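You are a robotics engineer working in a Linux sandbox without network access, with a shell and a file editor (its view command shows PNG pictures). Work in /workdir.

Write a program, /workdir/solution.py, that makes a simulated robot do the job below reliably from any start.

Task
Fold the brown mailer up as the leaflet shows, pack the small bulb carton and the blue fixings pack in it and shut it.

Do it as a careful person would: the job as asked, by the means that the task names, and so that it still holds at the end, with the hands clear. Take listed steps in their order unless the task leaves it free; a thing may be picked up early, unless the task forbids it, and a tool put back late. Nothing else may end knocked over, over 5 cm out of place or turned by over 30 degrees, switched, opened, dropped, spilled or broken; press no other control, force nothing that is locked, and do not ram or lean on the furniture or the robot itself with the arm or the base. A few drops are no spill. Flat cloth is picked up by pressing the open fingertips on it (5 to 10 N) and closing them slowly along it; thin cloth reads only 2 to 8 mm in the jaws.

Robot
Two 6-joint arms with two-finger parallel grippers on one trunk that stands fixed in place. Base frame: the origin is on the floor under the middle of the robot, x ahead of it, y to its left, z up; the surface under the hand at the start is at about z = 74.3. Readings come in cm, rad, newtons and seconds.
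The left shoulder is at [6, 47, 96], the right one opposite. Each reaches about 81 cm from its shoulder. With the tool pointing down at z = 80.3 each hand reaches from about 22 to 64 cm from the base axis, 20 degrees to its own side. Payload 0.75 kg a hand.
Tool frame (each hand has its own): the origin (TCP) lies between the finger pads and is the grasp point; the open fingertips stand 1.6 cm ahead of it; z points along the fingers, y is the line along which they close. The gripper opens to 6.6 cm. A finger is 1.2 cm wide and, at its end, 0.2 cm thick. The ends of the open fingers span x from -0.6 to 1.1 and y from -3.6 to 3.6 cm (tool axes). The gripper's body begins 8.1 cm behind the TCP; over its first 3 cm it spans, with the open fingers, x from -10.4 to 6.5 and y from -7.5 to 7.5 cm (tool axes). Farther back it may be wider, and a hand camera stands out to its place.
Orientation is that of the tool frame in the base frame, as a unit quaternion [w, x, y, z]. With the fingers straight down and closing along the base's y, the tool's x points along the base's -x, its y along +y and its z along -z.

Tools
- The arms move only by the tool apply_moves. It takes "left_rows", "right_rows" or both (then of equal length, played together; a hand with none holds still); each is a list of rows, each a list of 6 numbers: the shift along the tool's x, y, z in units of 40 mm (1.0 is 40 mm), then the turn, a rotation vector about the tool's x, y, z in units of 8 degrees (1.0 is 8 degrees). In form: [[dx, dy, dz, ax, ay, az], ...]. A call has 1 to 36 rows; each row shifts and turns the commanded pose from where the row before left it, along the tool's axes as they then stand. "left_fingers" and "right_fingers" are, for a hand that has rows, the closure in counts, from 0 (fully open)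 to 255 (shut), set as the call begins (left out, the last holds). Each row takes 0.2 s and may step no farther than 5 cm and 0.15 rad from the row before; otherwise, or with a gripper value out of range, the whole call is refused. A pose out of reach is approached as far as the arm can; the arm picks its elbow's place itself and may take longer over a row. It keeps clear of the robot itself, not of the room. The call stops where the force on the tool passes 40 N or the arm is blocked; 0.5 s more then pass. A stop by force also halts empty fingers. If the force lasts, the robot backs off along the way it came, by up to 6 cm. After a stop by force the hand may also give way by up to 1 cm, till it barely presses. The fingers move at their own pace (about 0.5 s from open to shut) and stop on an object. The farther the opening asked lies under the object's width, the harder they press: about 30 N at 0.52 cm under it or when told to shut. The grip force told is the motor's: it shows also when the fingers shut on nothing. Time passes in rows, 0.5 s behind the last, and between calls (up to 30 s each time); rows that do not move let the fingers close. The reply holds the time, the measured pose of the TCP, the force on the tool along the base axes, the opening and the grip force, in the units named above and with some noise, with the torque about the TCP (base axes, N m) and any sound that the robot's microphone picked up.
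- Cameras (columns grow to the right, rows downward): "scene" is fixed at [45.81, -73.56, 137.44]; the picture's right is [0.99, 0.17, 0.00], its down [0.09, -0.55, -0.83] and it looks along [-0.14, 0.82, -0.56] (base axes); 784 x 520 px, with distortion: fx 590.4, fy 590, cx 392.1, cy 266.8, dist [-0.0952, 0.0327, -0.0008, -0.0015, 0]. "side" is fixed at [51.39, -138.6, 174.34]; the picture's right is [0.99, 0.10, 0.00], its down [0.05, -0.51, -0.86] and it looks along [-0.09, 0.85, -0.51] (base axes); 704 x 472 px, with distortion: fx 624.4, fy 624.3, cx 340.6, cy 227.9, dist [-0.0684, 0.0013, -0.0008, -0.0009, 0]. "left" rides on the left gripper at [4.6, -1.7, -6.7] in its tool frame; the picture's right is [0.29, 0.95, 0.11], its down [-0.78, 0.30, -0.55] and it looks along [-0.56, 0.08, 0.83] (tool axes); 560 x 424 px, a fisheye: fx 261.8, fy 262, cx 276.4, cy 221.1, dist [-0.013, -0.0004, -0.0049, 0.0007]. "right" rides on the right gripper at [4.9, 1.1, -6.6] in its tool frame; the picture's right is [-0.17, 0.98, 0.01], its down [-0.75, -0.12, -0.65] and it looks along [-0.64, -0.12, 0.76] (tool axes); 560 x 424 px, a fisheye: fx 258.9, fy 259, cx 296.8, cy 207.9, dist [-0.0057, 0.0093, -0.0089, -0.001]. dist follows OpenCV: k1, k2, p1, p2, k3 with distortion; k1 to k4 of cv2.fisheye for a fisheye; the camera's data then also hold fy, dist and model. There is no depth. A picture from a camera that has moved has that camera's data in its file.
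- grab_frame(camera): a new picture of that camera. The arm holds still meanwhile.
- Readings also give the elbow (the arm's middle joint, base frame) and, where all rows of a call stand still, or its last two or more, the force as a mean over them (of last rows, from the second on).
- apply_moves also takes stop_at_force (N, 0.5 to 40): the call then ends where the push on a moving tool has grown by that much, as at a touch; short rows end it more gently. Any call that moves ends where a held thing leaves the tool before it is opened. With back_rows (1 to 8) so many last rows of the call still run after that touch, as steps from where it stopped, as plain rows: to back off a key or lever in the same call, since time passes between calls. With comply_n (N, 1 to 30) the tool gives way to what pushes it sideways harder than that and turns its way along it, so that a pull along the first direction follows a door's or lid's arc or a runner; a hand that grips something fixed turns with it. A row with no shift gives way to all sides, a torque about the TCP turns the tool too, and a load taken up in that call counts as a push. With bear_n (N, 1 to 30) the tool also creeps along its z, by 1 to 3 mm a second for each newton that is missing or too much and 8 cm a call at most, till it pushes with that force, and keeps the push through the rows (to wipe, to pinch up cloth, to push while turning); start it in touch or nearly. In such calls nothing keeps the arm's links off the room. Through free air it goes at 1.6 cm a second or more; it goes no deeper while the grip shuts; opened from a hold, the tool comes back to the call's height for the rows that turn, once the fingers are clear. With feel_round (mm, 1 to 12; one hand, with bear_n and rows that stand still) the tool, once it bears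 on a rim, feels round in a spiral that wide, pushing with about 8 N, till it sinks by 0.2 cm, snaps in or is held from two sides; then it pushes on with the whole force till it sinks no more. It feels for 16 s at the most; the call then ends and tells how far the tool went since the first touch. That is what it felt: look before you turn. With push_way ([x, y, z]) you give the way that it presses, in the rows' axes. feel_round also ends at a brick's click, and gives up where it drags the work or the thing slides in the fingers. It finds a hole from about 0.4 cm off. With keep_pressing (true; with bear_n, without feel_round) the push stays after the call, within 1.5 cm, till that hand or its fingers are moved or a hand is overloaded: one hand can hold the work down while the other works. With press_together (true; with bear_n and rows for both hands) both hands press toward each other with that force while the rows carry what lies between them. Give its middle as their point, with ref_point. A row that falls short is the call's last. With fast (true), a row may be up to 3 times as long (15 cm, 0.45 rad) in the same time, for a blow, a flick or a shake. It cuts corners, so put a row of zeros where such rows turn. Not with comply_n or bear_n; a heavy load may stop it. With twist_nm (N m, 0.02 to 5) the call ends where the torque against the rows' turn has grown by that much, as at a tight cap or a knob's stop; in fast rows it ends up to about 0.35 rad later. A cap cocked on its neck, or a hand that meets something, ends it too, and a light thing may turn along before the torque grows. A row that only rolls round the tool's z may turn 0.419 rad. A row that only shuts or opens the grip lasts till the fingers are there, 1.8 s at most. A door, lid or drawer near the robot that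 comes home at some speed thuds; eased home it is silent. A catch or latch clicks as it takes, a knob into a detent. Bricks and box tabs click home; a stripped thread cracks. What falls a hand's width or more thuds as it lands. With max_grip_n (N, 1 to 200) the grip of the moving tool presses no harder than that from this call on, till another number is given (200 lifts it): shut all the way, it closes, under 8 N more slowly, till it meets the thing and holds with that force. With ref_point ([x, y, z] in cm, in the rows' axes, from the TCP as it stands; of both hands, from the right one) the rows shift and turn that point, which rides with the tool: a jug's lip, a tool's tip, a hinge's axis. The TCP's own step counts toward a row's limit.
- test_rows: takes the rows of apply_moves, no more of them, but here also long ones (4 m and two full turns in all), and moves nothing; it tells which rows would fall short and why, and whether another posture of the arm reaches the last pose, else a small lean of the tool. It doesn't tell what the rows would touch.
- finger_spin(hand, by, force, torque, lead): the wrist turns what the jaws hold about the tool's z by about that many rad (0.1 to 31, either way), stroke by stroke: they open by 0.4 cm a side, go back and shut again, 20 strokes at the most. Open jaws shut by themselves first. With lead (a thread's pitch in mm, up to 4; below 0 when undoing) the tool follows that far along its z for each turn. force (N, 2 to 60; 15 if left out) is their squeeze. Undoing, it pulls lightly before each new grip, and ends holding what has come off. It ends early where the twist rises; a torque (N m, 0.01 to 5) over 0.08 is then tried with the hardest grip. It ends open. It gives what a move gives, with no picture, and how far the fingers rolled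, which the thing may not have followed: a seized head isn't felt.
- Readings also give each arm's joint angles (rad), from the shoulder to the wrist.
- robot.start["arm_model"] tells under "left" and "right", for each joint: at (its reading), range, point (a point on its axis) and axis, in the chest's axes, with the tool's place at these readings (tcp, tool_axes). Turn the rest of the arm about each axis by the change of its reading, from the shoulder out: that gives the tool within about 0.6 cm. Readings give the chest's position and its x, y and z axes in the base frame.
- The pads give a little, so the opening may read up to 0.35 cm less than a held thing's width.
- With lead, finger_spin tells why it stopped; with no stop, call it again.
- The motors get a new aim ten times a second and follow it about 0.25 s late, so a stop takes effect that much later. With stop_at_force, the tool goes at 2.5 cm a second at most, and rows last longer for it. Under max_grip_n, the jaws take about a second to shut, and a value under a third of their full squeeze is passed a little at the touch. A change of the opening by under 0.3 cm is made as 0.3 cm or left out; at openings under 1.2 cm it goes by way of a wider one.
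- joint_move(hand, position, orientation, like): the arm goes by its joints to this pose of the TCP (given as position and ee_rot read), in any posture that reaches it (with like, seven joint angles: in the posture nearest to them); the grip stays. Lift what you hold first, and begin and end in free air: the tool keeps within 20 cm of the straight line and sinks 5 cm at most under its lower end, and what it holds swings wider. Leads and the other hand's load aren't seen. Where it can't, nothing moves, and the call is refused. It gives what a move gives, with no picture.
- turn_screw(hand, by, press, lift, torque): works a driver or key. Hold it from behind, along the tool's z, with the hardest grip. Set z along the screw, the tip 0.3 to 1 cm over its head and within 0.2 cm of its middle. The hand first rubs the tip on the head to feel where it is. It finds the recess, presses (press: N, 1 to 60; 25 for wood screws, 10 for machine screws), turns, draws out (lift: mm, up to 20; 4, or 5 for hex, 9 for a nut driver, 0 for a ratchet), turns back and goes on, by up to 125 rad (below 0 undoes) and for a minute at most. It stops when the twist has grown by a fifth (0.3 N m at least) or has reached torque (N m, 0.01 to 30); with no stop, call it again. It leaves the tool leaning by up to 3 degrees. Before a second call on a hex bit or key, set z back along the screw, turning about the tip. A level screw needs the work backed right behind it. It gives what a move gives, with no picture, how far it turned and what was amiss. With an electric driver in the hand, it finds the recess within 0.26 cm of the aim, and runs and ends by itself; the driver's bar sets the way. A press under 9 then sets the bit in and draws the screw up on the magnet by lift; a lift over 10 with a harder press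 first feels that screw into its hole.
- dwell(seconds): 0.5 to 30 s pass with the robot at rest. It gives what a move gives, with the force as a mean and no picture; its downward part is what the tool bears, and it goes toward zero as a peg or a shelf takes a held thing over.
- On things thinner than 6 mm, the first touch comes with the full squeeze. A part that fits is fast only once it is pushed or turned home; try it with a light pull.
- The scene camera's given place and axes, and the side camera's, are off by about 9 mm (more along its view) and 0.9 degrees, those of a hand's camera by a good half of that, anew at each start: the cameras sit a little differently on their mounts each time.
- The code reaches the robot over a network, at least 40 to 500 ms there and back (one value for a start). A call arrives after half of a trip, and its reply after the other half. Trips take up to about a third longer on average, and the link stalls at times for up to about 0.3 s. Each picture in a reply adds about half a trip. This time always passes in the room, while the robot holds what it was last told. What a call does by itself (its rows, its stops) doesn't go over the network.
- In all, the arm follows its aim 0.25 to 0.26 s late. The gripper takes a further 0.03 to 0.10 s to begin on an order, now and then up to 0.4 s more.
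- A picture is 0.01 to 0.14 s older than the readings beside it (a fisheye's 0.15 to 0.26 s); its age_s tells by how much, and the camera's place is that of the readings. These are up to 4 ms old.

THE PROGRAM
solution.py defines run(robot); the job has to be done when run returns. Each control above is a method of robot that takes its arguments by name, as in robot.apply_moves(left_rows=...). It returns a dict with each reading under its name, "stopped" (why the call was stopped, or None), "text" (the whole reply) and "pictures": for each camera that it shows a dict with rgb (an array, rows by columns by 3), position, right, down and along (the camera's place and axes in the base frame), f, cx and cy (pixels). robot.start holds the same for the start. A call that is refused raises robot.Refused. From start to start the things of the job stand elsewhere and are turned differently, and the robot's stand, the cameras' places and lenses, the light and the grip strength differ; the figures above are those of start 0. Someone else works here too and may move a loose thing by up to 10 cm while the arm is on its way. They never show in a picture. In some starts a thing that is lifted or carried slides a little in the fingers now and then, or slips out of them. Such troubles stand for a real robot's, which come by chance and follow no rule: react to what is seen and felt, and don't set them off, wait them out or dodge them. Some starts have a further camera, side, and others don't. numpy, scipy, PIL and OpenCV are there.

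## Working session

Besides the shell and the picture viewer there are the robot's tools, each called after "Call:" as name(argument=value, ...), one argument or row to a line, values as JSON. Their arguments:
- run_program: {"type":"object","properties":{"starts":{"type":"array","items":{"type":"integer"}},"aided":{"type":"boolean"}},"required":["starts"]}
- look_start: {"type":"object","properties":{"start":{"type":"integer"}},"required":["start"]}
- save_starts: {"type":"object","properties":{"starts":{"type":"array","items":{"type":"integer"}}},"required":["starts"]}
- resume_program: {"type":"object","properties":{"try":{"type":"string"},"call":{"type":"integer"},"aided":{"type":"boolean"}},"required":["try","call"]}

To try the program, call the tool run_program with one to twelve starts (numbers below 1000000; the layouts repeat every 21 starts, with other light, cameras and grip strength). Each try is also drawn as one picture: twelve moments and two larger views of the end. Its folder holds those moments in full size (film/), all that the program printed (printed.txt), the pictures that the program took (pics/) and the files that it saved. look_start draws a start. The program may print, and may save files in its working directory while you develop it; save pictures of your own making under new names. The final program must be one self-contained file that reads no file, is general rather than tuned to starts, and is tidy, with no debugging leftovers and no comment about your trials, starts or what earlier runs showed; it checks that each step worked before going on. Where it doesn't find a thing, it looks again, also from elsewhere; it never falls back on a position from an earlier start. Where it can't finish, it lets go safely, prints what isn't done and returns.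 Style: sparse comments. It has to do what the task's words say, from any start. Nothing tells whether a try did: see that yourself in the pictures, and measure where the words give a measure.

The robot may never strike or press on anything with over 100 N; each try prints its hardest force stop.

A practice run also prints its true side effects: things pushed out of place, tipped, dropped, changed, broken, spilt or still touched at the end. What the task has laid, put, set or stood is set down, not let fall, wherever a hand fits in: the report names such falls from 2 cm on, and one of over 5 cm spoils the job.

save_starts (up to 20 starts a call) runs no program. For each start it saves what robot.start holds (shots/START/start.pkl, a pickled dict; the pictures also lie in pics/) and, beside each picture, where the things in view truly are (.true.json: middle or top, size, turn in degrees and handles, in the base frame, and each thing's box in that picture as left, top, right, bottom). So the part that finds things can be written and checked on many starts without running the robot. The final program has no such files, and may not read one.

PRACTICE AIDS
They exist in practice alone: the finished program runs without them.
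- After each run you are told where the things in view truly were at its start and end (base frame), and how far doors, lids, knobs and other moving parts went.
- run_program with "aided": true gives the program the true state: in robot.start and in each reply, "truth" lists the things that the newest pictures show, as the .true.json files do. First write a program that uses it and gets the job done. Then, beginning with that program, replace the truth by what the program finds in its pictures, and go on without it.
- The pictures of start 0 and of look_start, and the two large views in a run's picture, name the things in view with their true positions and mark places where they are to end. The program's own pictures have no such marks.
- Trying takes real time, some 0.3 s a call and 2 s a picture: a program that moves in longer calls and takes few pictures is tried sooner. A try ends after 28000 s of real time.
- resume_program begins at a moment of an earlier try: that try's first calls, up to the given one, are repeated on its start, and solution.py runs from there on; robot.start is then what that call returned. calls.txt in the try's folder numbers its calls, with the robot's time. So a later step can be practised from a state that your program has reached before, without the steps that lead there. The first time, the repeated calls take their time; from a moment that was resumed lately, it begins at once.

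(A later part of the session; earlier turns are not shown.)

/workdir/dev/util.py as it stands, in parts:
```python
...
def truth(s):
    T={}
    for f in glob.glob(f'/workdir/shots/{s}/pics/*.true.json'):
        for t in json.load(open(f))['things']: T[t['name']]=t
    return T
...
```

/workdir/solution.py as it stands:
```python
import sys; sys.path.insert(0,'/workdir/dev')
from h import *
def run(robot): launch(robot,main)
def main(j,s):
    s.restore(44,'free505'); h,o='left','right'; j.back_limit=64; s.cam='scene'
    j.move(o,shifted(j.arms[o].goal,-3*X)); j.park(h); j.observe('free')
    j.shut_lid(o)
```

```bash
cd /workdir && cat src/50_job.py
```

```text
# The job

SURVEY = [(36, -22, 22, 0, 0, -170), (47, -14, 11, 10, -10, -30), (28, -19, 11, 30, 15, -50),
          (29, -10, 10, 25, 5, 140), (41, -8, 13, -25, 50, 70), (37, -23, 10, -20, 35, -160),
          (37, -20, 9, -30, 50, -60), (33, -24, 14, 5, 15, -110)]

# Strokes: panel, opening, finger, last force, and rows of angle, point on the blank, tool attitude.
EAR_UP = ("back_ear", 3.5, -1, 0, [(0, 7.7, -12.6, 0, 40, 180), (50, 7.7, -12.45, 0, 40, 180)])
BACK = ("back", 0, 0, 3.5, [(45, 13.3, -7.8, -22, 69, -114), (100, 13.2, -7.8, -20, 68, -116),
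                            (153, 13, -7.8, -15, 50, -118)])
FRONT = ("front", 4.5, 1, 5, [(0, -10, 2.3, 38, 0, -90), (158, -10.2, 2.3, 40, 0, -90)])
BACK_EAR = ("back_ear", 0, 0, 1.5, [(0, 6.4, -12.8, -2, 41, 49), (70, 6.5, -12.7, 2, 42, 1),
                                    (156, 7.2, -12.6, 16, 48, -27)])
FRONT_EAR = ("front_ear", 0, 0, 1.5, [(0, -6.4, -12.8, 14, 47, -141), (70, -6.4, -12.7, 7, 45, -167),
                                      (153, -6.7, -12.6, -2, 43, -206)])


class Job(Rig):
    def survey(self):
        """Finds the flat blank and calibrates both arms on it."""
        pictures = {hand: [] for hand in SIDE}
        for x, y, z, *attitude in SURVEY:
            q = joints("right", pose(tool(*attitude), (x, y, self.M[2, 3] + z)))
            routes = {}
            for hand, arm in self.arms.items():
                halfway = chain(hand, (q + joints(hand, arm.goal)) / 2)[0]
                routes[hand] = [joints(hand, shifted(halfway, (0, 7 * SIDE[hand], 3))), q]
            self.sweep(routes)
            for hand in SIDE:
                pictures[hand].append(self.look(hand))
        self.M = find_blank(pictures["left"] + pictures["right"], self.M[2, 3])
        self.M, good = calibrate(self.arms, pictures, self.M)
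        if not good:
            raise Stuck("the flat mailer was not found")

    def at(self, hand, R, point, lead=(0, 0, 0)):
        """The hand's pose that puts its own point lead at a point of the mailer's frame."""
        return self.M @ sided(hand, pose(R, np.asarray(point, float) - R @ lead))

    def hold(self, hand, R, point, force=8.0, opening=WIDE):
        T = self.at(hand, R, (*point, CARD), (-0.49 * np.sign(R[2, 0]), 0, 0))
        self.travel(hand, shifted(T, 2 * Z), opening)
        self.move(hand, T, step=0.7)
        self.move(hand, T, push=-force * Z)

    def let_go(self, hand):
        T = self.arms[hand].goal
        self.move(hand, shifted(T, 0.2 * Z), step=0.1)
        self.move(hand, shifted(T, 2 * Z))

    def park(self, hand):
        self.travel(hand, self.at(hand, tool(0, 30, -110), (0, -20, 9)))

    def slide(self, hand, goal):
        arm = self.arms[hand]
        self.hold(hand, tool(0, 12, -90), (-3.8, -4))
        grasp, held = inv(self.M) @ arm.goal, inv(arm.pose) @ self.M
        push = 3 * unit((goal @ grasp - arm.goal)[:3, 3]) - 8 * Z
        self.move(hand, [blend(self.M, goal, t) @ grasp for t in (0.2, 0.4, 0.6, 0.8, 1, 1)], push=push)
        self.M = levelled(arm.pose @ held, self.M[2, 3])
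        self.let_go(hand)

    def place(self, hand, x, y):
        goal = flat_pose(x, y, self.M[2, 3], 0)
        for _ in range(4):
            if np.linalg.norm((self.M - goal)[:2, 3]) < 1.2 and abs(turn_between(self.M, goal)[2]) < rad(5):
                return
            self.slide(hand, goal)
            self.observe("slid")

    def frame(self, hand, panel, **angles):
        """A panel's pose, as if on the right side, with some creases set to other angles."""
        angles = {**self.angles, **{named(hand, name): angle for name, angle in angles.items()}}
        return sided(hand, fold(angles)[named(hand, panel)])

    def pry(self, hand, crease, radius, along, heading, lean, stay=0.0, squeeze=8):
        """Pins the card inside a crease with one finger and tips the panel up by its edge with the other."""
        _, point, axis, _ = PANELS[crease.format("right")]
        out, angle = np.cross(Z, axis), rad(max(self.angles[crease.format(hand)], 0))
        inside = min(WIDE - 0.3 - radius * np.cos(angle), 1.6)
        pivot = [*point, CARD] + along * np.abs(axis) - inside * out
        R = tool(0, 0, heading)
        depth = radius * np.sin(angle)

        def held(angle, slack=0.0):
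            x, z = inside + radius * np.cos(angle), radius * np.sin(angle) - CARD
            tilt = np.arctan2(z, x) - np.arcsin(depth / np.hypot(x, z))
            width = np.sqrt(x * x + z * z - depth ** 2) + slack
            return self.at(hand, rotation(axis * tilt) @ R, pivot, -Y * np.sign(R[:, 1] @ out) * width / 2), tilt

        arm, start, press = self.arms[hand], held(angle, 0.3)[0], -(6 + 1.5 * squeeze) * Z
        self.travel(hand, shifted(start, (2.3 + depth) * Z), inside + radius * np.cos(angle) + 0.3)
        self.approach(hand, shifted(start, (0.6 + depth) * Z))
        self.move(hand, start, step=0.4)
        self.move(hand, start, push=press)
        self.move(hand, [held(angle)[0]] * 6, push=press, grip=0, max_grip_n=squeeze)
        path = [T for T, tilt in map(held, np.arange(angle, rad(110), 0.05)) if tilt < rad(lean)]
        self.move(hand, path, push=press)
        if stay and arm.opening > 4:
            self.wait(stay)
        self.move(hand, [arm.goal] * 4, grip=WIDE, max_grip_n=200)
        self.move(hand, shifted(arm.goal, -(2.5 + depth) * arm.goal[:3, 2]))

    def touch(self, hand, panel, point, R, opening=0.0, finger=0, gap=0.0, **angles):
        """The pose in which a finger (or both, if shut) bears on a panel's outer face, and the way it pushes."""
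        T, lead = self.frame(hand, panel, **angles), finger * opening / 2 * Y
        own = finger_points(opening, 0.2)
        own = (own[own[:, 1] * finger >= 0] - lead) @ R.T @ T[:3, :3] + (*point, 0)
        under = [name for name in PANELS if depth_in(name, point) > -0.6]
        tip = apply(T, (*point, -max(p[2] for p in own for name in under if depth_in(name, p) > 0)))
        if tip[2] < 0.1:
            tip += R[:, 2] * (0.1 - tip[2]) / R[2, 2]
        return self.at(hand, R, tip - gap * unit(T[:3, 2] * (1, 1, 0)), lead), (self.M @ sided(hand, T))[:3, 2]

    def insist(self, hand, within=0.45):
        """Makes up for the give of the arm under a load."""
        arm = self.arms[hand]
        for _ in range(3):
            if np.linalg.norm((arm.pose - arm.goal)[:3, 3]) > within:
                arm.correct(0.04)
                self.move(hand, [arm.goal] * 2, push=arm.push)

    def bend(self, hand, stroke, release=True, last=None):
        """Folds a panel with a fingertip and lets it spring back."""
        panel, opening, finger, force, keys = stroke

        def contact(angle, gap=0.0):
            u, v, *attitude = between(keys, angle)
            return self.touch(hand, panel, (u, v), tool(*attitude), opening, finger, gap, **{panel: angle})

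        first, last = self.angles[named(hand, panel)], last or keys[-1][0]
        low = contact(first)[1][2] > 0.9
        ready = contact(first, 1.9 if low else 1.0)[0]
        self.travel(hand, shifted(ready, 2 * Z if low else -3 * ready[:3, 2]), opening)
        self.move(hand, [ready, contact(first)[0]], step=0.5)
        angles = np.linspace(first, last, int((last - first) / 5) + 2)
        shares = np.interp(angles, (first, keys[-1][0]), (0.2, 1))
        track = [(T, way * force * share) for (T, way), share in zip(map(contact, angles), shares)]
        for k in range(0, len(track), 36):
            self.play({hand: track[k:k + 36]})
            self.dbg(hand, **{panel: angles[k:k + 36][-1]})
        if release:
            self.insist(hand)
            self.dbg(hand, **{panel: last})
            self.arms[hand].trim *= 0.3
            self.move(hand, [contact(*key)[0] for key in np.linspace((last, 0), (77, 0.8), 10)[1:]], step=1.5)

    def raise_back(self, hand):
        other = OTHER[hand]

        def fork(wall, ear, radius, past, slant, aside=0.0):
            T = self.frame(hand, "back ear", back=wall, back_ear=ear)
            R = T[:3, :3] @ axes_from(rotation(Z * rad(slant)) @ Y, -X)
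            return self.at(hand, R, apply(T, (5.4 + radius, -8.99 - past, CARD / 2 + aside)))

        self.pry(hand, "{} back ear", 4.76, 7.7, 180, 27, 3)
        self.observe("pried", **{hand + " back ear": 12})
        self.hold(other, tool(0, 43, -90), (-2.3, -13.8), 10, 4.4)
        self.observe("held")
        self.bend(hand, EAR_UP)
        self.move(hand, fork(0, 50, 3, 2, 30, 1.4), step=0.6)
        self.move(hand, fork(0, 50, 3, 1.8, 30, 0.4), step=0.4, grip=1.3)
        self.move(hand, [fork(0, 50, 3, 1.8, 30)] * 4, grip=0)
        self.let_go(other)
        self.park(other)
        self.move(hand, [fork(wall, np.interp(wall, (15, 70, 90), (50, 10, -3)), 3, 1.8, 30) for wall in range(10, 101, 10)])
        self.move(hand, [fork(wall, 0, 3.3, 1.8, 30) for wall in range(90, 50, -8)])
        self.move(hand, [fork(56, 0, 3.3, 1.8, 30)] * 3, grip=2.2)
        self.move(hand, fork(56, 0, 3.3, 7, 30))
        self.observe("half", back=50, **{hand + " back ear": 8})
        self.hold(other, tool(0, 43, -90), (-2.3, -13.8), 16, 4.4)
        self.observe("held")
        self.bend(hand, BACK)
        self.let_go(other)
        self.observe("up", back=90)

    def raise_front(self, hand):
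        other = OTHER[hand]
        self.pry(hand, "front", 5.7, -6, -90, 25, 4, 10)
        self.observe("pried", front=11)
        self.hold(other, tool(0, 43, -90), (2.3, -13.8), 18, 4.4)
        self.observe("held")
        self.bend(hand, FRONT)
        self.observe("up", front=90)

    def fold_ears(self, hand):
        for stroke in BACK_EAR, FRONT_EAR:
            self.bend(hand, stroke)
            self.observe("ear", **{named(hand, stroke[0]): 88})

    def clamp_front(self, hand, v=-3.8, lean=35, height=3.0, upright=88):
        """Takes the front wall between the fingers, sets it upright and bears down on it."""
        def fork(angle, away=0.0):
            T = self.frame(hand, "front", front=angle)
            R = T[:3, :3] @ axes_from(rotation(Z * rad(lean)) @ X, -Y)
            point = apply(self.frame(hand, "front", front=min(angle, 90)), (-5.4 - height, v, CARD / 2))
            return self.at(hand, R, point, away * Z)

        angle = self.angles["front"]
        self.travel(hand, fork(angle, 9 - height), 2.6)
        self.move(hand, fork(angle))
        self.move(hand, [fork(a) for a in np.linspace(angle, upright, 4)], grip=1.2)
        self.move(hand, [fork(upright)] * 4, grip=0)
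        self.move(hand, fork(upright), push=-8 * Z)
        self.angles["front"] = 88

    def raise_side(self, hand):
        def under(outer, gap=0.0):
            depth, lean = between([(0, 1.2, 40), (40, 1.8, 40), (90, 2.5, 22)], outer)
            return self.touch(hand, "inner", (0, depth - 21.25), tool(0, lean, 180), 3.5, -1, gap,
                              outer=outer, inner=self.angles[hand + " inner"] + min(outer / 3, 10))[0]

        first = self.angles[hand + " outer"]
        self.travel(hand, shifted(under(first, 1.7), 2 * Z), 3.5)
        self.move(hand, [under(first, 1.7), under(first)], step=0.5)
        self.dbg(hand, outer=first)
        for angles in np.linspace(first, 90, 18).reshape(3, -1):
            self.move(hand, [under(outer) for outer in angles], step=1.5)
            self.dbg(hand, outer=angles[-1], inner=17)
        self.move(hand, [under(*key) for key in np.linspace((85, 0), (48, 1.5), 6)], step=2)
        self.observe("side", **{hand + " outer": 51})

    def roll_over(self, hand):
        def onto(outer, top, inner, radius, lean, opening, gap=0.0):
            return self.touch(hand, "inner", (-0.5, -15.82 - radius), tool(12, lean, 0), opening, -1, gap,
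                              outer=outer, top=top, inner=inner)

        rest = [self.angles[f"{hand} {panel}"] for panel in ("outer", "top", "inner")]
        keys = np.array([(*rest, 4, 14, 4.2), (82, 5, 15, 3.5, 14, 4.2), (90, 8, 18, 1.5, 14, 4.2), (90, 50, 20, 1.3, 14, 4.2),
                         (90, 75, 25, 1.6, 14, 4.2), (90, 80, 35, 3.3, 8, 4.2), (90, 83, 55, 4.3, 0, 4.2)])
        self.travel(hand, shifted(onto(*keys[0], 1.2)[0], 2 * Z), 4.2)
        self.move(hand, onto(*keys[0], 1.2)[0])
        for a, b, force in zip(keys, keys[1:], (0.5, 1, 4, 4, 3, 2)):
            self.move(hand, [onto(*key)[0] for key in np.linspace(a, b, 7)], push=force * onto(*b)[1])
            self.dbg(hand, outer=b[0], top=b[1], inner=b[2])
        self.observe("over")
        self.lock_side(hand)

    def astride(self, hand, opening, lean, height, outside=0.0):
        """A pose with one finger on each side of a side wall."""
        return self.at(hand, tool(12, lean, 0), (-0.7, -9.48 - outside, height), max(opening, 1.2) / 2 * Y)

    def lock_side(self, hand):
        """Pinches the foot of the double wall and draws it down till the tabs click into their slots."""
        self.move(hand, [self.astride(hand, 4.2, -2, 1.3, 0.2)] * 2, push=-2 * Z, step=0.4)
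        self.heard = ""
        for opening, lean in ((3.2, -1), (2.3, 2), (0, 5)):
            self.move(hand, [self.astride(hand, opening, lean, 1.25)] * 3, step=0.3, grip=opening)
        self.dbg(hand, outer=90, top=90, inner=90)
        for lean, force in ((1, 9), (-3, 15), (-5, 19), (3, 19), (-5, 23)):
            self.move(hand, [self.astride(hand, 0, lean, 1.0)] * 2, push=-force * Z)
            self.dbg(hand, outer=90, top=90, inner=90)
            if force > 10 and self.heard.count("click") > 1:
                break
        self.move(hand, [self.astride(hand, 0, 0, 1.1)] * 2, push=-4 * Z)
        self.unclamp(hand)
        self.observe("locked", **{f"{hand} {panel}": 90 for panel in ("outer", "top", "inner")})

    def clamp_side(self, hand):
        self.travel(hand, self.astride(hand, 2.4, 5, 7.5, 0.6), 2.4)
        self.move(hand, self.astride(hand, 2.4, 2, 2, 0.6))
        self.move(hand, [self.astride(hand, 0, 2, 2)] * 4, grip=0)
        self.move(hand, self.astride(hand, 0, 2, 2), push=-10 * Z)

    def unclamp(self, hand, opening=2.4):
        T = self.arms[hand].goal
        self.move(hand, [T] * 2)
        self.move(hand, [T] * 3, grip=opening)
        self.move(hand, shifted(T, T[:3, 2] / T[2, 2] * (self.M[2, 3] + 7.5 - T[2, 3])))

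    def drag(self, hand, x, y):
        """Slides the box, which that hand has clamped, to a place."""
        arm, goal = self.arms[hand], flat_pose(x, y, self.M[2, 3], 0)
        grasp, held, push = inv(self.M) @ arm.goal, inv(arm.pose) @ self.M, arm.push
        self.move(hand, arm.goal, push=-Z)
        self.move(hand, [goal @ grasp] * 2, push=-Z)
        self.move(hand, arm.goal, push=push)
        self.M = levelled(arm.pose @ held, self.M[2, 3])

    def fold_tuck(self, hand):
        def fork(angle, away=0.0):
            T = self.frame(hand, "tuck", tuck=angle)
            R = T[:3, :3] @ axes_from(rotation(Z * rad(25)) @ Y, X)
            return self.at(hand, R, apply(T, (24.3, -5.3, CARD / 2)), away * Z)

        first = self.angles["tuck"]
        self.travel(hand, fork(first, 4.5), 3)
        self.move(hand, fork(first))
        self.move(hand, [fork(first)] * 4, grip=0)
        for angles in np.linspace(first, 125, 15).reshape(3, -1):
            self.move(hand, [fork(angle) for angle in angles], push=angles[-1] / 60 * self.M[:3, 0])
            self.dbg(hand, tuck=angles[-1])
        self.move(hand, [fork(angle) for angle in range(120, 69, -10)])
        self.move(hand, [fork(70)] * 3, grip=2.5)
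        self.move(hand, fork(70, 4.5))
        self.observe("tuck", tuck=70)

    def fold_wing(self, hand):
        """One finger swings the wing round; then the other backs the lid and both pinch the crease."""
        lid = self.frame(hand, "lid")

        def attitude(turn):
            return lid[:3, :3] @ rotation(Y * rad(90)) @ rotation(Z * rad(turn)) @ tool(0, 70, -90)

        def swing(angle, gap=0.0):
            radius, give = between([(3, 3.9, 0), (14, 3.9, 1.6), (50, 3.8, 1.6), (100, 3.3, 0.6)], angle)
            T, way = self.touch(hand, "wing", (16, -8.2 - radius), attitude(32), 4, 1, gap, wing=angle)
            return shifted(T, -give * self.M[:3, 0]), way

        def pinch(opening, turn, depth, gap=0.0):
            return self.at(hand, attitude(turn), apply(lid, (16, depth - 8.2, -gap)), -opening / 2 * Y)

        first = self.angles[hand + " wing"]
        ready = swing(first, 1.2)[0]
        self.travel(hand, shifted(ready, -2.5 * ready[:3, 2]), 4)
        self.move(hand, [ready, swing(first)[0]], step=0.5)
        for angles in np.linspace(first, 100, 15).reshape(3, -1):
            self.move(hand, [swing(angle)[0] for angle in angles], push=3 * swing(angles[-1])[1])
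            self.dbg(hand, wing=angles[-1])
        for opening, turn, depth, force, w in ((2.8, 24, 2.8, 3, 128), (1.3, 12, 3.1, 1, 160)):
            self.move(hand, [pinch(opening, turn, depth)] * 2, push=force * swing(90)[1], grip=opening)
            self.dbg(hand, wing=w)
        self.move(hand, [pinch(3.8, 18, 2.5, 0.4), pinch(3.8, 24, -2.5, 0.8)], grip=3.8)
        self.observe("wing", **{hand + " wing": 95})

    def back_up(self, hand):
        """Sets the fingertips behind the box so that it cannot slide away."""
        R = rotation(Z * rad(32)) @ tool(0, 58, -90)
        far, near = [self.touch(hand, "back", (10.2, -2), R, gap=gap)[0] for gap in (1.8, 0.05)]
        self.travel(hand, far, 0)
        self.move(hand, near, step=0.4)

    def shut_lid(self, hand):
        """Brings the lid down with one finger on it while the other steers the tuck in behind the front wall."""
        def corner(lid, tuck, inset, opening, rise=0.0):
            rear = apply(self.frame(hand, "lid", lid=lid), (21.71 - inset, 0, 0))
            line = apply(self.frame(hand, "tuck", lid=lid, tuck=tuck), [(u, 0, 0) for u in np.arange(23.5, 29, 0.02)])
            across = unit(line[np.argmin(np.abs(np.linalg.norm(line - rear, axis=1) - opening))] - rear)
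            R = rotation(Y * np.arcsin(across[2])) @ tool(0, np.interp(lid, (0, 50), (36, 12)), -90)
            return self.at(hand, R, rear + rise * Z, -opening / 2 * Y)

        first = self.angles["lid"]

        def onto(tuck, gap=0.0):
            R = sided(hand, inv(self.M) @ corner(first, 90, 1.8, 4.4))[:3, :3]
            return self.touch(hand, "tuck", (25.5, 0), R, 4.4, 1, gap, tuck=tuck)[0]

        self.travel(hand, shifted(onto(self.angles["tuck"], 1.2), 0.7 * Z), 4.4)
        self.move(hand, [onto(tuck) for tuck in np.linspace(self.angles["tuck"], 90, 6)], step=0.6)
        self.dbg(hand, tuck=90)
        for lids in np.linspace(first, 48, 12).reshape(3, -1):
            self.move(hand, [corner(lid, 92, 2, 4.4) for lid in lids], push=-3 * Z)
            self.dbg(hand, lid=lids[-1], tuck=92)
        self.angles.update(lid=45, tuck=95)
        self.back_up(OTHER[hand])
        self.dbg(OTHER[hand])
        self.observe("lid")
        for lid in (48, 55, 62, 69):
            self.move(hand, [corner(lid, 118, 2.3, 3.1)] * 2, push=2 * self.M[:3, 0] - 3 * Z, step=0.4, grip=3.1)
            self.dbg(hand, lid=lid, tuck=116)
        self.move(hand, [corner(70, 95, 2.2, 4.6)] * 2, push=-3 * Z, grip=4.6)
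        for lid in (77, 84, 92):
            T = self.at(hand, tool(25, 12, -90), apply(self.frame(hand, "lid", lid=lid), (19.7, 0, 0)), -2.3 * Y)
            self.move(hand, [T, T], push=-4 * Z, step=0.4)
            self.dbg(hand, lid=lid, tuck=180 - lid)
        self.move(hand, shifted(T, -5 * T[:3, 2]), step=0.5)
        self.observe("shut", lid=90, tuck=90)
```

```bash
cd /workdir && cat dev/h.py dev/mk dev/dry.py dev/o dev/util.py dev/show.py; ls runs | tail -5; ls runs/047*; ls dev
```

```text
"""Dev harness: logging robot, truth, marks for resume, dry run."""
import sys,os,pickle,copy,contextlib,glob,time,traceback
sys.path.insert(0,'/workdir/dev')
import util as U
import lib
from lib import *
np.set_printoptions(precision=2,suppress=True,linewidth=200)
NAME={'':'base','front wall':'front','back wall':'back','lid':'lid','tuck flap':'tuck'}
SHORT={'front':'F','back':'B','lid':'L','tuck':'T'}
for s in SIDE:
    for a,b,c in (('front ear','front ear','fe'),('back ear','back ear','be'),('outer wall','outer','o'),('wall top','top','t'),('inner wall','inner','i'),('lid wing','wing','w')):
        NAME[s+' '+a]=s+' '+b; SHORT[s+' '+b]=s[0]+c
def yaw(M): return np.arctan2(M[1,0],M[0,0])
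class Spy:
    def __init__(s,robot):
        s.r=robot; s.start=robot.start if 'left' in robot.start.get('pictures',{}) else {**robot.start,'pictures':U.start(0)['pictures']}; s.Refused=robot.Refused; s.n=0; s.log=[]; s.ang=dict.fromkeys(CREASES,0.); s.Mt=None; s.G=np.eye(4); s.T={}; s.marks={}; s.tag=''; s.said={}; s.t=0; s.tilt=0; s.verbose=None; s.take(robot.start); s.rig=None
    def take(s,r):
        s.t=r.get('time',s.t); fresh={t['name']:t for t in r.get('truth',[])}; s.T.update(fresh)
        s.fresh={NAME[n[13:]]:t for n,t in fresh.items() if n.startswith('brown mailer') and n[13:] in NAME}
        for n,t in s.fresh.items():
            if 'now' in t: s.ang[n]=t['now']
        F=fold(s.ang); A=[];B=[]
        def known(n): return n=='base' or n in s.fresh and known(PANELS[n][0])
        for k,n in NAME.items():
            if n in s.fresh and known(n): A.append(apply(F[n],[*U.CEN[k],.15])); B.append(s.fresh[n]['centre'])
        if len(A)>2:
            A=np.array(A);B=np.array(B);a=A-A.mean(0);b=B-B.mean(0)
            R=rotation(Z*np.arctan2((a[:,0]*b[:,1]-a[:,1]*b[:,0]).sum(),(a*b)[:,:2].sum())); s.Mt=pose(R,B.mean(0)-R@A.mean(0))
        if 'base' in s.fresh: s.tilt=s.fresh['base'].get('tilt',0)
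    def __getattr__(s,name):
        if name.startswith('__'): raise AttributeError
        def call(**k):
            r=getattr(s.r,name)(**k); s.n+=1; s.take(r)
            e=dict(kind=name,n=s.n,tag=s.tag,ang=dict(s.ang),fresh=set(s.fresh),Mt=s.Mt,G=s.G,tilt=s.tilt,state=s.state(),items={k:v for k,v in s.T.items() if k in('small bulb carton','blue fixings pack')})
            if name=='grab_frame': e.update(cam=k['camera'],pic=r['pictures'][k['camera']],kind='pic',M=s.Mt,truth={})
            else:
                e.update(text=r['text'])
                extra=[l for l in r['text'].split('\n') if not l.startswith(('time','left_','right_','chest','left joints','right joints','stop'))]
                if extra or r.get('stopped'): print('   !',s.n,r.get('stopped'),[x.replace('out of reach, approached as far as the arm can','OOR') for x in extra])
            s.log.append(e)
            if s.verbose and name!='grab_frame': s.rig.note(r); s.say(name[:2],s.verbose)
            return r
        return call
    def state(s): return copy.deepcopy({k:v for k,v in vars(s.rig).items() if k not in ('robot','heard') and not callable(v)})
    def mark(s,name,quiet=False):
        s.marks[name]=dict(rig=s.state(),spy=copy.deepcopy({k:getattr(s,k) for k in ('n','ang','Mt','G','T')}))
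        if not quiet: print(f'== {name} call {s.n} t{s.t:.0f}')
    def restore(s,run,name):
        m=pickle.load(open(U.rundir(run)+'/marks.pkl','rb'))[name]; vars(s.rig).update(m['rig']); vars(s).update(m['spy'])
        for a in s.rig.arms.values(): vars(a).setdefault('trim',np.zeros(6))
    def gauge(s):
        if s.Mt is not None: s.G=s.rig.M@inv(s.Mt)
    def sync(s):
        if isinstance(s.r,Fake): return
        z=s.rig.M[2,3]; s.rig.M=s.G@s.Mt; s.rig.M[2,3]=z; s.rig.angles.update(s.ang)
    def pic(s,cam,tag=''):
        s.tag=tag; s.grab_frame(camera=cam); s.tag=''
    def say(s,tag,h=None):
        f=lambda v,k=1:','.join(f'{round(x,k)+0:.{k}f}' for x in v); t=f'{s.n} {tag}'
        if h: a=s.rig.arms[h]; t+=f" {h[0]} {f(apply(inv(s.rig.M),a.pose[:3,3]))} lag {f(10*(a.pose[:3,3]-a.goal[:3,3]),0)} F {f(a.felt,0)} g{a.opening:.2f}"
        if s.Mt is not None:
            D=inv(s.rig.M)@s.G@s.Mt; v=np.r_[D[:3,3],deg(yaw(D))/5]
            if np.abs(v-s.said.get('M',0)).max()>.12 or s.tilt: t+=f' dM {f(D[:3,3])},{deg(yaw(D)):.1f}'+(f' tilt{s.tilt}' if s.tilt else ''); s.said['M']=v
            for n in CREASES:
                if abs(s.ang[n]-s.said.get(n,0))>1: t+=f' {SHORT[n]}={s.ang[n]:.0f}'; s.said[n]=s.ang[n]
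        print(t)
    def steps(s,hand,track,n,cams=(),tag='',**k):
        for i in range(0,len(track),n):
            ok=s.rig.play({hand:track[i:i+n]},**k)
            for c in cams: s.pic(c,f'{tag}{i+n}')
            s.say(f'{tag}{i+n}',hand)
            if not ok: raise Stuck('stopped')
class Fake:
    Refused=Exception
    def __init__(s,S): s.start=U.start(S); s.start['truth']=list(U.truth(S).values()); s.t=0
    def sync(s): pass
    def reply(s):
        r=dict(text='time',stopped=None,time=s.t)
        for h,a in s.spy.rig.arms.items(): r.update({h+'_joint angles':np.insert(joints(h,a.goal)-a.offset,2,0),h+'_opening':a.width,h+'_contact_force':[0,0,0]})
        return r
    def grab_frame(s,camera): return dict(pictures={camera:s.start['pictures'].get(camera,s.start['pictures']['scene'])})
    def dwell(s,seconds): s.t+=seconds; return s.reply()
    def apply_moves(s,**k):
        s.t+=.7+.2*len(k.get('left_rows') or k['right_rows']); rig=s.spy.rig; W={}
        for h,Ts in s.rows.items():
            a=rig.arms[h]; o=rig.arms[OTHER[h]]
            for T in Ts:
                P=hand_points(h,T,a.width); O=hand_points(o.hand,o.goal,o.width)
                for key,v,lim in (('joint',joint_room(joints(h,T)),0),('plat',box_distance(P,PLATFORM).min(),1),('table',apply(T,BODY_POINTS*[1,-SIDE[h],1])[:,2].min()-rig.M[2,3],1),('hands',min(body_distance(h,T,O),body_distance(o.hand,o.goal,P),finger_distance(T,a.width,O)) if len(s.rows)==1 else 9,1.4)):
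                    if v<min(lim,W.get(h[0]+key,9)): W[h[0]+key]=round(float(v),2)
        s.rows={}
        if W: print(f'   warn {s.spy.n+1}: {W}')
        return s.reply()
def launch(robot,main,cls=None):
    spy=Spy(robot); rig=spy.rig=(cls or getattr(lib,'Job',Rig))(spy)
    def observe(tag,**expect):
        rig.angles.update(expect); spy.pic('left',tag); spy.pic('right',tag); rig.wait(.5); spy.say(tag); spy.sync(); spy.mark(tag+str(spy.n),True)
    def dbg(hand,**ang):
        a=rig.arms[hand]; ang={(n if n in PANELS else hand+' '+n.replace('_',' ')):v for n,v in ang.items()}; tag=' '.join(f'{v:.0f}' for v in ang.values())
        if spy.dry: report(rig,hand,a.goal,{**rig.angles,**ang},a.width,tag)
        else: [spy.pic(c,'d'+tag) for c in (spy.cam or hand).split(',')]; spy.say('d'+tag,hand)
    spy.cam='scene'; rig.dbg=dbg
    if not hasattr(rig,'observe'): rig.observe=observe
    if isinstance(robot,Fake):
        robot.spy=spy; robot.rows={}; row=Arm.row
        def spyrow(a,T,p): robot.rows.setdefault(a.hand,[]).append(T); return row(a,T,p)
        Arm.row=spyrow; spy.dry=True; main(rig,spy); print('calls',spy.n,'time',round(robot.t)); return
    spy.dry=False
    with open('out.txt','w',buffering=1) as f, contextlib.redirect_stdout(f):
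        try: main(rig,spy)
        except Exception: print(traceback.format_exc()[-700:])
        finally: pickle.dump(spy.log,open('log.pkl','wb')); pickle.dump(spy.marks,open('marks.pkl','wb'))
def report(j,hand,T,ang,width,tag=''):
    q=joints(hand,T); F=fold(ang); o=j.arms[OTHER[hand]]; P=hand_points(hand,T,width); O=hand_points(o.hand,o.goal,o.width)
    C={n:apply(j.M@F[n],SURFACE[n]) for n in PANELS}
    b=min((body_distance(hand,T,c),n) for n,c in C.items())
    fp=apply(T,finger_points(width,.25)); f=[]
    for n,c in C.items():
        l=apply(inv(j.M@F[n]),fp); d=finger_distance(T,width,c)
        for p in l[np.abs(l[:,2]-.15)<d]:
            if depth_in(n,p)>0: d=min(d,abs(p[2]-.15))
        f.append((d-.15,n))
    hands=min(body_distance(hand,T,O),body_distance(o.hand,o.goal,P),finger_distance(T,width,O),finger_distance(o.goal,o.width,P))
    print(f"{tag} q345 {q[3]:.1f} {q[4]:.2f} {q[5]:.1f} room {joint_room(q):.2f} hands {hands:.1f} plat {box_distance(P,PLATFORM).min():.1f} tab {apply(T,BODY_POINTS*[1,-SIDE[hand],1])[:,2].min()-j.M[2,3]:.1f}/{fp[:,2].min()-j.M[2,3]:.1f} xmax {P[:,0].max():.0f} body {SHORT.get(b[1],'b')} {b[0]:.1f} fing",' '.join(f"{SHORT.get(n,'b')} {d:.1f}" for d,n in sorted(f) if d<.8))
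def check(j,hand,crease,lead,keys,width=WIDE):
    for k in keys:
        T=j.stroke(hand,crease,lead,[(0,*k[1:])])[0][0]; report(j,hand,T,{**j.angles,crease.format(hand):k[1]},width,str(k[1]))
#!/bin/bash
{ echo "import sys; sys.path.insert(0,'/workdir/dev')
from h import *
def run(robot): launch(robot,main)"; cat; } > /workdir/solution.py
/workdir/dev/dry $1
import sys; sys.path.insert(0,'/workdir/dev'); sys.path.insert(0,'/workdir')
from exp import *
import clear, solution
S=int(sys.argv[1])
class Fake:
    def __init__(s):
        s.start=start(S); s.tr=list(truth(S).values()); s.start['truth']=s.tr; s.n=0; s.z=flat_pose(truth(S))[2,3]
        s.T={h:pose(np.diag([-1,1,-1.]),read_pose(s.start,h)[:3,3]+.65*Z) for h in HANDS}; s.g={h:6.6 for h in HANDS}; s.t=0
    def reply(s):
        r=dict(s.start); r['text']='time'; r['stopped']=None; r['time']=s.t
        for h in HANDS:
            T=clean(s.bot.cmd[h]); r[h+'_position']=list(T[:3,3]); r[h+'_ee_rot']=list(np.roll(Rot.from_matrix(T[:3,:3]).as_quat(),1)); r[h+'_opening']=s.g[h]
        return r
    def grab_frame(s,camera): s.n+=1; return dict(pictures={camera:s.start['pictures'].get(camera,s.start['pictures']['scene'])},truth=s.tr)
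    def dwell(s,seconds): s.n+=1; s.t+=seconds; return s.reply()
    def apply_moves(s,**k):
        s.n+=1; W={}; N=len(k.get('left_rows') or k['right_rows']); s.t+=.7+.2*N
        for h in HANDS:
            if h+'_fingers' in k: s.g[h]=6.6*(1-k[h+'_fingers']/255)
        def note(key,v,lim):
            if v[0]<lim and v<W.get(key,(99,'')): W[key]=(round(float(v[0]),1),v[1])
        for i in range(N):
            for h in HANDS:
                if h+'_rows' in k:
                    r=np.array(k[h+'_rows'][i]); q0=joints(h,s.T[h])[0]; s.T[h]=s.T[h]@pose(rotvec(r[3:]*rad(8)),r[:3]*4)
                    for w in clear.armcheck(h,s.T[h]): W[h[0]+w.split()[0]]=w.split()[1]
                    dq=np.abs(joints(h,s.T[h])[0]-q0).max()
                    if dq>.6: W[h[0]+'jump']=round(float(dq),1)
                    note(h[0]+'plat',clear.platform(s.T[h],s.g[h]),1); note(h[0]+'tab',clear.table(s.T[h],s.z),1.5)
            note('hands',clear.hands(s.T['left'],s.T['right'],s.g['left'],s.g['right']),2)
        if W: sys.__stdout__.write(f'call {s.n}: {W}\n')
        return s.reply()
import os,contextlib,io
os.chdir('/workdir/tmp'); r=Fake(); b=Bot(r); r.bot=b
with contextlib.redirect_stdout(io.StringIO() if len(sys.argv)<3 else sys.stdout): solution.main(b)
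print('calls',r.n,'time',round(r.t))
#!/bin/bash
cd /workdir
n=$(ls runs | tail -1 | cut -d_ -f1)
for d in runs/${n}_*; do echo "== $d"; cat $d/out.txt | tr -s ' ' | cut -c1-260; done
[ -n "$1" ] && python3 dev/show.py l "$@"
true
import sys,json,glob,pickle
sys.path.insert(0,'/workdir/dev')
from base import *
np.set_printoptions(precision=2,suppress=True,linewidth=200)
def truth(s):
    T={}
    for f in glob.glob(f'/workdir/shots/{s}/pics/*.true.json'):
        for t in json.load(open(f))['things']: T[t['name']]=t
    return T
CEN={'':(0,0),'back wall':(8.31,0),'front wall':(-8.27,0),'lid':(16.45,0),'tuck flap':(24.27,0)}
for n,sg in (('left',1),('right',-1)):
    CEN.update({n+' back ear':(8.16,sg*11.355),n+' front ear':(-8.16,sg*11.355),n+' inner wall':(0,sg*18.66),n+' outer wall':(0,sg*12.24),n+' wall top':(0,sg*15.48),n+' lid wing':(16.52,sg*10.33)})
def flat_pose(T):
    A=[];B=[]
    for n,c in CEN.items():
        k=('brown mailer '+n).strip()
        if k in T: A.append(c);B.append(T[k]['centre'][:2])
    A=np.array(A);B=np.array(B);a=A-A.mean(0);b=B-B.mean(0)
    th=np.arctan2((a[:,0]*b[:,1]-a[:,1]*b[:,0]).sum(),(a*b).sum())
    R=rotvec(Z*th); p=B.mean(0)-R[:2,:2]@A.mean(0)
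    m=T['brown mailer']; z=(m['centre'][2]-0.15+m['foot_top_z'][0])/2
    return pose(R,[p[0],p[1],z])
def start(s): return pickle.load(open(f'/workdir/shots/{s}/start.pkl','rb'))
def loadpic(path):
    d=json.load(open(path.replace('.png','.json'))); d['rgb']=cv2.imread(path)[:,:,::-1]; return Picture(d)
def rectify(pic,M,ur,vr,ppc,z=0.3):
    u=np.arange(ur[1],ur[0],-1/ppc);v=np.arange(vr[1],vr[0],-1/ppc)
    U,V=np.meshgrid(u,v,indexing='ij')
    px=pic.project(apply(M,np.stack([U,V,0*U+z],-1))).astype(np.float32)
    return cv2.remap(pic.rgb,px[...,0],px[...,1],cv2.INTER_CUBIC)
def save(name,rgb): cv2.imwrite('/workdir/tmp/'+name+'.png',np.ascontiguousarray(rgb[:,:,::-1]))
def grid(ims,n,w=None):
    if w: ims=[cv2.resize(i,(w,int(w*i.shape[0]/i.shape[1])),interpolation=cv2.INTER_AREA if w<i.shape[1] else cv2.INTER_CUBIC) for i in ims]
    h=max(i.shape[0] for i in ims);w=max(i.shape[1] for i in ims)
    ims=[np.pad(i,((0,h-i.shape[0]),(0,w-i.shape[1]),(0,0))) for i in ims]
    while len(ims)%n: ims.append(np.zeros_like(ims[0]))
    return np.vstack([np.hstack(ims[i:i+n]) for i in range(0,len(ims),n)])
def rundir(n):
    n,_,s=str(n).partition('.')
    if n=='l': n=max(int(d.split('/')[-1].split('_')[0]) for d in glob.glob('/workdir/runs/*'))
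    return sorted(d for d in glob.glob(f'/workdir/runs/{int(n):03d}_*') if not s or d.split('/')[-1].split('_')[1]=='start'+s)[0]
def load(n): return pickle.load(open(rundir(n)+'/log.pkl','rb'))
def label(im,t):
    im=im.copy(); cv2.putText(im,str(t),(5,18),0,0.55,(255,255,0),2); return im
from util import *
import argparse
a=argparse.ArgumentParser(); a.add_argument('run'); a.add_argument('-c',default=''); a.add_argument('-t',default=''); a.add_argument('-n',type=int,default=3); a.add_argument('-w',type=int,default=560); a.add_argument('-s',default=':'); a.add_argument('-z',type=float,default=0)
a=a.parse_args()
L=[e for e in load(a.run) if e['kind']=='pic' and (not a.c or e['cam'] in a.c.split(',')) and any(t in e['tag'] for t in a.t.split(','))]
L=eval('L['+a.s+']') if ':' in a.s else [L[int(i)] for i in a.s.split(',')]
ims=[]
for e in L:
    p=Picture(e['pic']); im=p.rgb
    if a.z and e['cam'] in('scene','side'):
        c=np.array(e['M'][:3,3] if e.get('M') is not None else e['truth'].get('brown mailer',{'centre':[36,0,74]})['centre'])+[2,0,5]
        x,y=p.project(c); r=a.z*p.f[0]/np.linalg.norm(c-p.T[:3,3]); k=a.w/(2*r)
        im=cv2.warpAffine(im,np.array([[k,0,a.w/2-k*x],[0,k,a.w*.378-k*y]]),(a.w,int(a.w*.757)),flags=cv2.INTER_CUBIC)
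    im=cv2.resize(im,(a.w,int(a.w*im.shape[0]/im.shape[1])),interpolation=cv2.INTER_AREA if a.w<im.shape[1] else cv2.INTER_CUBIC)
    im=(255*(im/255.)**0.8).astype(np.uint8)
    ims.append(label(im,f"{e['n']} {e['cam']} {e['tag']}"))
save('a',grid(ims,a.n)); print(len(ims))
043_start6
044_start6
045_start6
046_start6
047_start6
calls.txt
film
film.png
log.pkl
marks.pkl
out.txt
pics
printed.txt
solution.py
__pycache__
a_clamp.py
a_ear.py
a_ear2.py
a_hold.py
a_wall.py
base.py
build
cal1.py
cal2.py
clear.py
dry
dry.py
exp.py
fing.py
h.py
head.txt
jl.py
kin.py
lib.py
mk
model.py
o
opt.py
pick_cal.py
show.py
srch.py
t1.py
t2.py
t_cal.py
tr.py
util.py
```

```bash
cd /workdir && for r in 028 036 037 038 039 042 043 044 047; do d=$(ls -d runs/$r* | head -1); echo "== $d"; ls $d | tr '\n' ' '; f=$(find $d -name "solution.py" | head -1); [ -n "$f" ] && sed -n '/^def main/,$p' $f | head -40; done
```

```text
== runs/028_start6
calls.txt film film.png log.pkl marks.pkl out.txt pics printed.txt solution.py def main(j,s):
    s.restore(19,'slid')
    j.travel('left',j.at('left',tool(0,30,-110),(0,-18,8)))
    j.pry('right','{} inner',5.43,0,180,27,3); s.say('ri'); s.sync()
    j.travel('right',j.at('right',tool(0,30,-110),(0,-18,8)))
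    j.pry('left','{} inner',5.43,0,180,27,3); s.say('li'); s.sync()
    j.travel('left',j.at('left',tool(0,30,-110),(0,-18,8))); s.mark('p0')
    s.verbose='right'
    j.pry('right','back',5.52,-9.9,-90,24,5,14); s.sync(); s.mark('p1'); s.verbose=None
    if s.dry: j.angles['back']=7
    a=j.angles['back']
    if a<4: return
    j.travel('right',j.at('right',tool(-8,10,-92),(8,-12,3)))
    j.hold('left',tool(0,42,-90),(-5.5,7),14); s.say('hold','left'); s.sync()
    lead=(0,-3.3,0)
    K=[
     (0,a,5.75,-11.3,-.7,-8,5,-92,0,0),
     (3,a,5.75,-11.3,.7,-8,5,-92,0,-1),
     (3,a,5.5,-10.3,.7,-8,5,-92,3,-1),
     (3,a,5.5,-10.3,.7,-8,5,-92,7,0),
     (5,35,5.5,-10.3,.7,-2,30,-97,6,2),
     (4,60,5.5,-10.3,.7,0,52,-100,3,2),
     (4,85,5.5,-10.1,1.5,0,57,-97,0,2),
     (4,110,5.3,-9.9,1.7,8,57,-95,0,2)]
    if s.dry: check(j,'right','back',lead,K[2:])
    tr=j.stroke('right','back',lead,K)
    j.travel('right',shifted(tr[0][0],1.7*Z),WIDE); j.approach('right',tr[0][0]); s.say('down','right'); s.mark('down')
    s.steps('right',tr,3,['right','scene'])
    j.wait(6); s.say('end'); s.mark('up')
== runs/036_start6
calls.txt film film.png log.pkl marks.pkl out.txt pics printed.txt solution.py def main(j,s):
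    s.restore(35,'held124'); h,o='left','right'
    j.bend(h, BACK, 8); j.let_go(o); j.observe("up", back=90)
    j.park(h); j.place(o,42.5,0)
    j.raise_front(o)
    for k,t in ((BACK_EAR,.5),(FRONT_EAR,.5)): j.bend(o,k,t); j.observe('ear',**{named(o,k[0]):88})
    j.let_go(h); j.hold(o, tool(0, 40, -90), (0, -13.2), 12); j.observe('held')
    for k,t in ((BACK_EAR,30),(FRONT_EAR,3)): j.bend(h,k,t); j.observe('ear',**{named(h,k[0]):88})
    j.park(h); j.observe('end')
== runs/037_start6
calls.txt film film.png log.pkl marks.pkl out.txt pics printed.txt solution.py def main(j,s):
    s.restore(36,'held186'); h,o='left','right'
    j.bend(o,FRONT); j.observe('up',front=90)
    if j.angles['front']<70: return
    j.fold_ears(o)
    j.let_go(h); j.hold(o, tool(0, 40, -90), (0, -13.2), 12); j.observe('held')
    j.fold_ears(h); j.raise_side(h)
    if s.dry: j.roll_over(h)
== runs/038_start6
calls.txt film film.png log.pkl marks.pkl out.txt pics printed.txt solution.py def main(j,s):
    s.restore(37,'up199'); h,o='left','right'; j.back_limit=64
    j.fold_ears(o)
    j.let_go(h); j.hold(o, tool(0, 40, -90), (0, -13.2), 12); j.observe('held')
    j.fold_ears(h); j.raise_side(h)
    if s.dry: j.roll_over(h)
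== runs/039_start6
calls.txt film film.png log.pkl marks.pkl out.txt pics printed.txt solution.py def main(j,s):
    s.restore(38,'ear223'); h,o='left','right'; j.back_limit=64; s.cam='right'
    j.clamp_front(o); j.dbg(o); j.let_go(h); j.observe('held')
    j.fold_ears(h); j.bend(h,BACK,last=93); j.observe('str',back=88); s.cam='right,scene'; j.raise_side(h)
    if j.angles['left outer']>35: j.roll_over(h)
== runs/042_start6
calls.txt film film.png log.pkl marks.pkl out.txt pics printed.txt solution.py def main(j,s):
    s.restore(41,'locked328'); h,o='left','right'; j.back_limit=64; s.cam='left'
    j.clamp_side(h); j.unclamp(o); j.observe('held')
    j.raise_side(o); j.roll_over(o); j.unclamp(h); j.observe('box')
== runs/043_start6
calls.txt film film.png log.pkl marks.pkl out.txt pics printed.txt solution.py def main(j,s):
    s.restore(42,'box399'); h,o='left','right'; j.back_limit=64; s.cam='scene'
    j.arms[o].resync(); j.park(o)
    j.clamp_front(h); j.drag(h,37,0); j.observe('held'); s.cam='scene,right'
    j.fold_tuck(o); j.fold_wing(o); s.cam='scene'
    j.unclamp(h); j.park(h); j.clamp_front(o,-1.5,10); j.dbg(o); j.observe('held'); j.fold_wing(h); j.unclamp(o); j.observe('free')
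    if s.dry: j.shut_lid(o)
== runs/044_start6
calls.txt film film.png log.pkl marks.pkl out.txt pics printed.txt solution.py def main(j,s):
    s.restore(43,'tuck432'); h,o='left','right'; j.back_limit=64; s.cam='scene'
    j.park(o); j.unclamp(h); j.clamp_front(h,-1.8,10,1.7,96); j.dbg(h); j.observe('held'); s.cam='scene,right'
    j.fold_wing(o); s.cam='scene'
    if j.angles['right wing']<50: return
    j.unclamp(h); j.park(h); j.clamp_front(o,-1.8,10,1.7,96); j.dbg(o); j.observe('held'); j.fold_wing(h); j.unclamp(o); j.observe('free')
== runs/047_start6
calls.txt film film.png log.pkl marks.pkl out.txt pics printed.txt solution.py def main(j,s):
    s.restore(44,'free505'); h,o='left','right'; j.back_limit=64; s.cam='scene'
    j.move(o,shifted(j.arms[o].goal,-3*X)); j.park(h); j.observe('free')
    j.shut_lid(o)
```

View /workdir/start0/pics/000_scene.png

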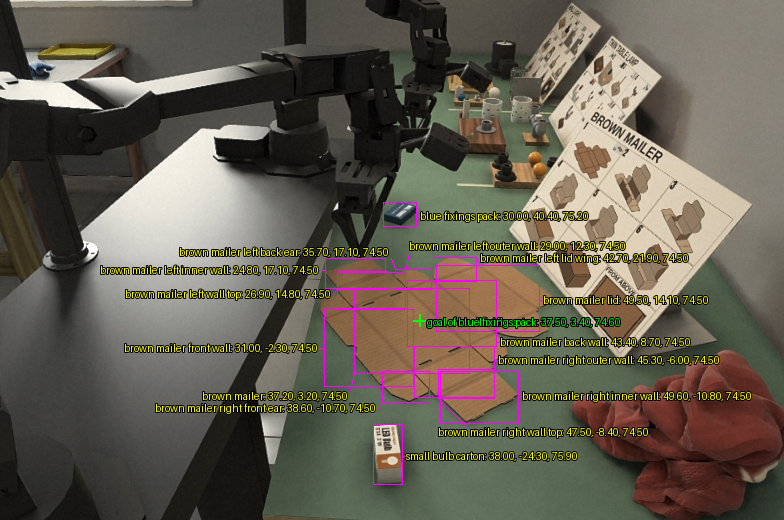

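```bash
cd /workdir && cat dev/dry dev/build dev/opt.py; python3 - <<'E'
import sys; sys.path.insert(0,'dev')
from util import *
T=truth(0)
for k,v in T.items():
    if not k.startswith('brown mailer '): print(v)
print(T['brown mailer lid'])
E
cat runs/047_start6/out.txt; head -c 600 runs/047_start6/printed.txt; sed -n '/^def main/,$p' runs/019*/solution.py
```

```text
#!/bin/bash
/workdir/dev/build; cd /workdir/tmp; python3 -c "
import sys; sys.path[:0]=['/workdir/dev','/workdir']
import h,solution
h.Spy.say=lambda *a:None
solution.run(h.Fake(${1:-7}))"
#!/bin/bash
cd /workdir; python3 - <<'P'
import glob
open('/workdir/dev/lib.py','w').write('\n\n'.join(open(f).read() for f in sorted(glob.glob('/workdir/src/*.py'))))
P
from srch import *
class J(Job):
    def __init__(s): s.M=np.eye(4); s.angles=dict.fromkeys(CREASES,0.)
j=J()
MS=[flat_pose(39.5,-2,74,rad(5)),flat_pose(42,3,74,rad(-5)),flat_pose(39.5,3,74,rad(5)),flat_pose(42,-2,74,rad(-5))]
def terms(seq,Ms=None,extra=None):
    """seq: (T, angles, opening, skip)"""
    out={}
    for T,ang,w,skip in seq:
        ang={**j.angles,**{named('right',k):v for k,v in ang.items()}}
        d=raw(T,ang,w,tuple(named('right',k) for k in skip),Ms or MS,extra)
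        for k,v in d.items(): out.setdefault(k,[]).append(v)
    return {k:np.array(v) for k,v in out.items()}
def raw(T,ang,w,skip,Ms,extra):
    key=(tuple(sorted(ang.items())),skip)
    if key not in score.c:
        F=fold(ang); score.c[key]=(card_points(ang),np.vstack([apply(F[n],DENSE[n]) for n in PANELS if n not in skip]))
    C,D=score.c[key]; P=hand_points('right',T,w); D=D[np.linalg.norm(D-T[:3,3],axis=1)<10]
    d=dict(j=8*min(joint_room(joints('right',M@T)) for M in Ms),body=body_distance('right',T,C)-.15,tab=P[:len(BODY_POINTS),2].min()-.3,plat=box_distance(apply(Ms[0],P),PLATFORM).min(),fing=2.5*(finger_distance(T,w,D)-.15) if len(D) else 9)
    if extra is not None: d['o']=min(body_distance('right',T,extra),finger_distance(T,w,extra))-1
    return d
def improve(make,x,sig,n=500,reg=None,seed=0,**k):
    x=np.array(x,float); sig=np.broadcast_to(sig,x.shape); r=np.random.default_rng(seed)
    def f(x):
        try: t=terms(make(x),**k)
        except ValueError: return 1e9
        return np.log(sum(np.exp(-2*v).sum() for v in t.values()))/2+(reg(x) if reg else 0)
    b=f(x)
    for i in range(n):
        y=x+sig*r.normal(size=x.shape)*(r.random(x.shape)<.35)*(1.2-i/n); v=f(y)
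        if v<b: x,b=y,v
    print(np.round(x,1).tolist(),{a:round(float(v.min()),1) for a,v in terms(make(x),**k).items()}); return x
def bendseq(panel,keys,angles,w=0,finger=0):
    out=[]
    for i,a in enumerate(angles):
        u,v,*att=between(keys,a)
        out.append((j.touch('right',panel,(u,v),tool(*att),w,finger,1. if i==0 else 0,**{panel:a})[0],{panel:a},w,(panel,)))
    return out
def attitude(R):
    z=R[:,2]; ax=np.cross(-Z,z); w=unit(ax)*np.arccos(-z[2]); x=rotation(w).T@R[:,0]
    return [-deg(w[1]),deg(w[0]),deg(np.arctan2(x[1],x[0]))]
{'name': 'brown mailer', 'centre': [37.2, 3.2, 74.5], 'size': [18.6, 10.8, 0.3], 'yaw': -48.0, 'tilt': 0, 'foot_top_z': [74.3, 74.6], 'box': [97, 31, 241, 167]}
{'name': 'small bulb carton', 'centre': [38.0, -24.3, 75.9], 'size': [6.9, 3.1, 3.1], 'yaw': -74.0, 'tilt': 0, 'foot_top_z': [74.3, 77.4], 'box': [26, 73, 68, 111]}
{'name': 'blue fixings pack', 'centre': [30.0, 40.4, 75.2], 'size': [6.9, 4.4, 1.7], 'yaw': -111.0, 'tilt': 0, 'foot_top_z': [74.3, 76.1], 'box': [408, 110, 468, 177]}
{'name': 'brown mailer lid', 'centre': [49.5, 14.1, 74.5], 'moves': 'turns', 'axis': [0.66, -0.75, 0.0], 'pivot': [45.6, 10.6, 74.5], 'now': -0.0, 'shut_open': [90.0, 0.0], 'box': [187, 148, 280, 246]}
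510 free dM 0.1,-0.1,0.1,0.5 F=91 B=90 L=-1 T=52 lbe=90 lfe=90 lw=90 lo=90 lt=86 li=94 rbe=90 rfe=90 rw=89 ro=90 rt=80 ri=99
514 d90 r 4.1,0.1,16.3 lag 2,1,3 F 14,11,1 g4.46 L=1 T=78
516 d12 92 r 1.7,0.1,14.9 lag 0,1,0 F 9,11,2 g4.46 B=91 L=11 T=91
518 d30 92 r -0.6,0.0,13.5 lag 2,0,2 F 7,8,1 g4.46 dM 0.0,0.0,0.0,-0.0 L=24 T=96
520 d48 92 r -2.7,-0.1,11.1 lag 1,-1,1 F 3,6,1 g4.50 dM -0.1,0.0,0.0,-0.0 L=43
524 d l 6.0,1.9,5.0 lag 0,-1,0 F 12,-6,-5 g0.00
527 lid
529 d48 116 r -2.1,-0.1,10.7 lag 1,-1,1 F 0,6,0 g3.24 dM 0.7,-0.1,0.0,0.9 L=49 T=107
531 d55 116 r -2.4,0.0,9.7 lag 3,0,0 F -1,1,4 g3.02 dM 0.9,0.0,0.0,2.0 L=56 T=108
533 d62 116 r -2.8,-0.2,8.7 lag 3,-2,0 F -1,1,5 g3.02 dM 0.9,-0.1,0.0,2.8 L=63
535 d69 116 r -3.1,-0.2,7.5 lag 3,-2,-1 F 0,0,4 g3.02 L=71 T=106
538 d77 103 r -4.8,0.0,6.8 lag 3,-1,-1 F 1,1,-3 g4.64 dM 0.2,0.1,0.1,3.0 F=90 L=77 T=100
540 d84 96 r -5.0,0.0,5.8 lag 2,-1,-1 F 1,1,5 g4.64 L=83 T=96
542 d92 88 r -5.1,0.0,4.7 lag 2,-1,0 F 0,1,6 g4.64 L=91 T=88
546 shut dM 0.0,-0.1,0.0,3.0
def main(j,s):
    if s.dry:
        lib.calibrate=lambda *a:(s.Mt,True)
    j.survey(); s.gauge(); print(s.G[:3,3],(inv(s.Mt)@j.M)[:3,3],[(a.offset*1000).round() for a in j.arms.values()]); j.wait(.5); s.mark('cal')
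    j.slide('left',flat_pose(max(j.M[0,3],31.5),0,j.M[2,3],0)); s.say('slid'); s.pic('left'); s.pic('right'); s.sync(); j.wait(.5); s.mark('slid')
```

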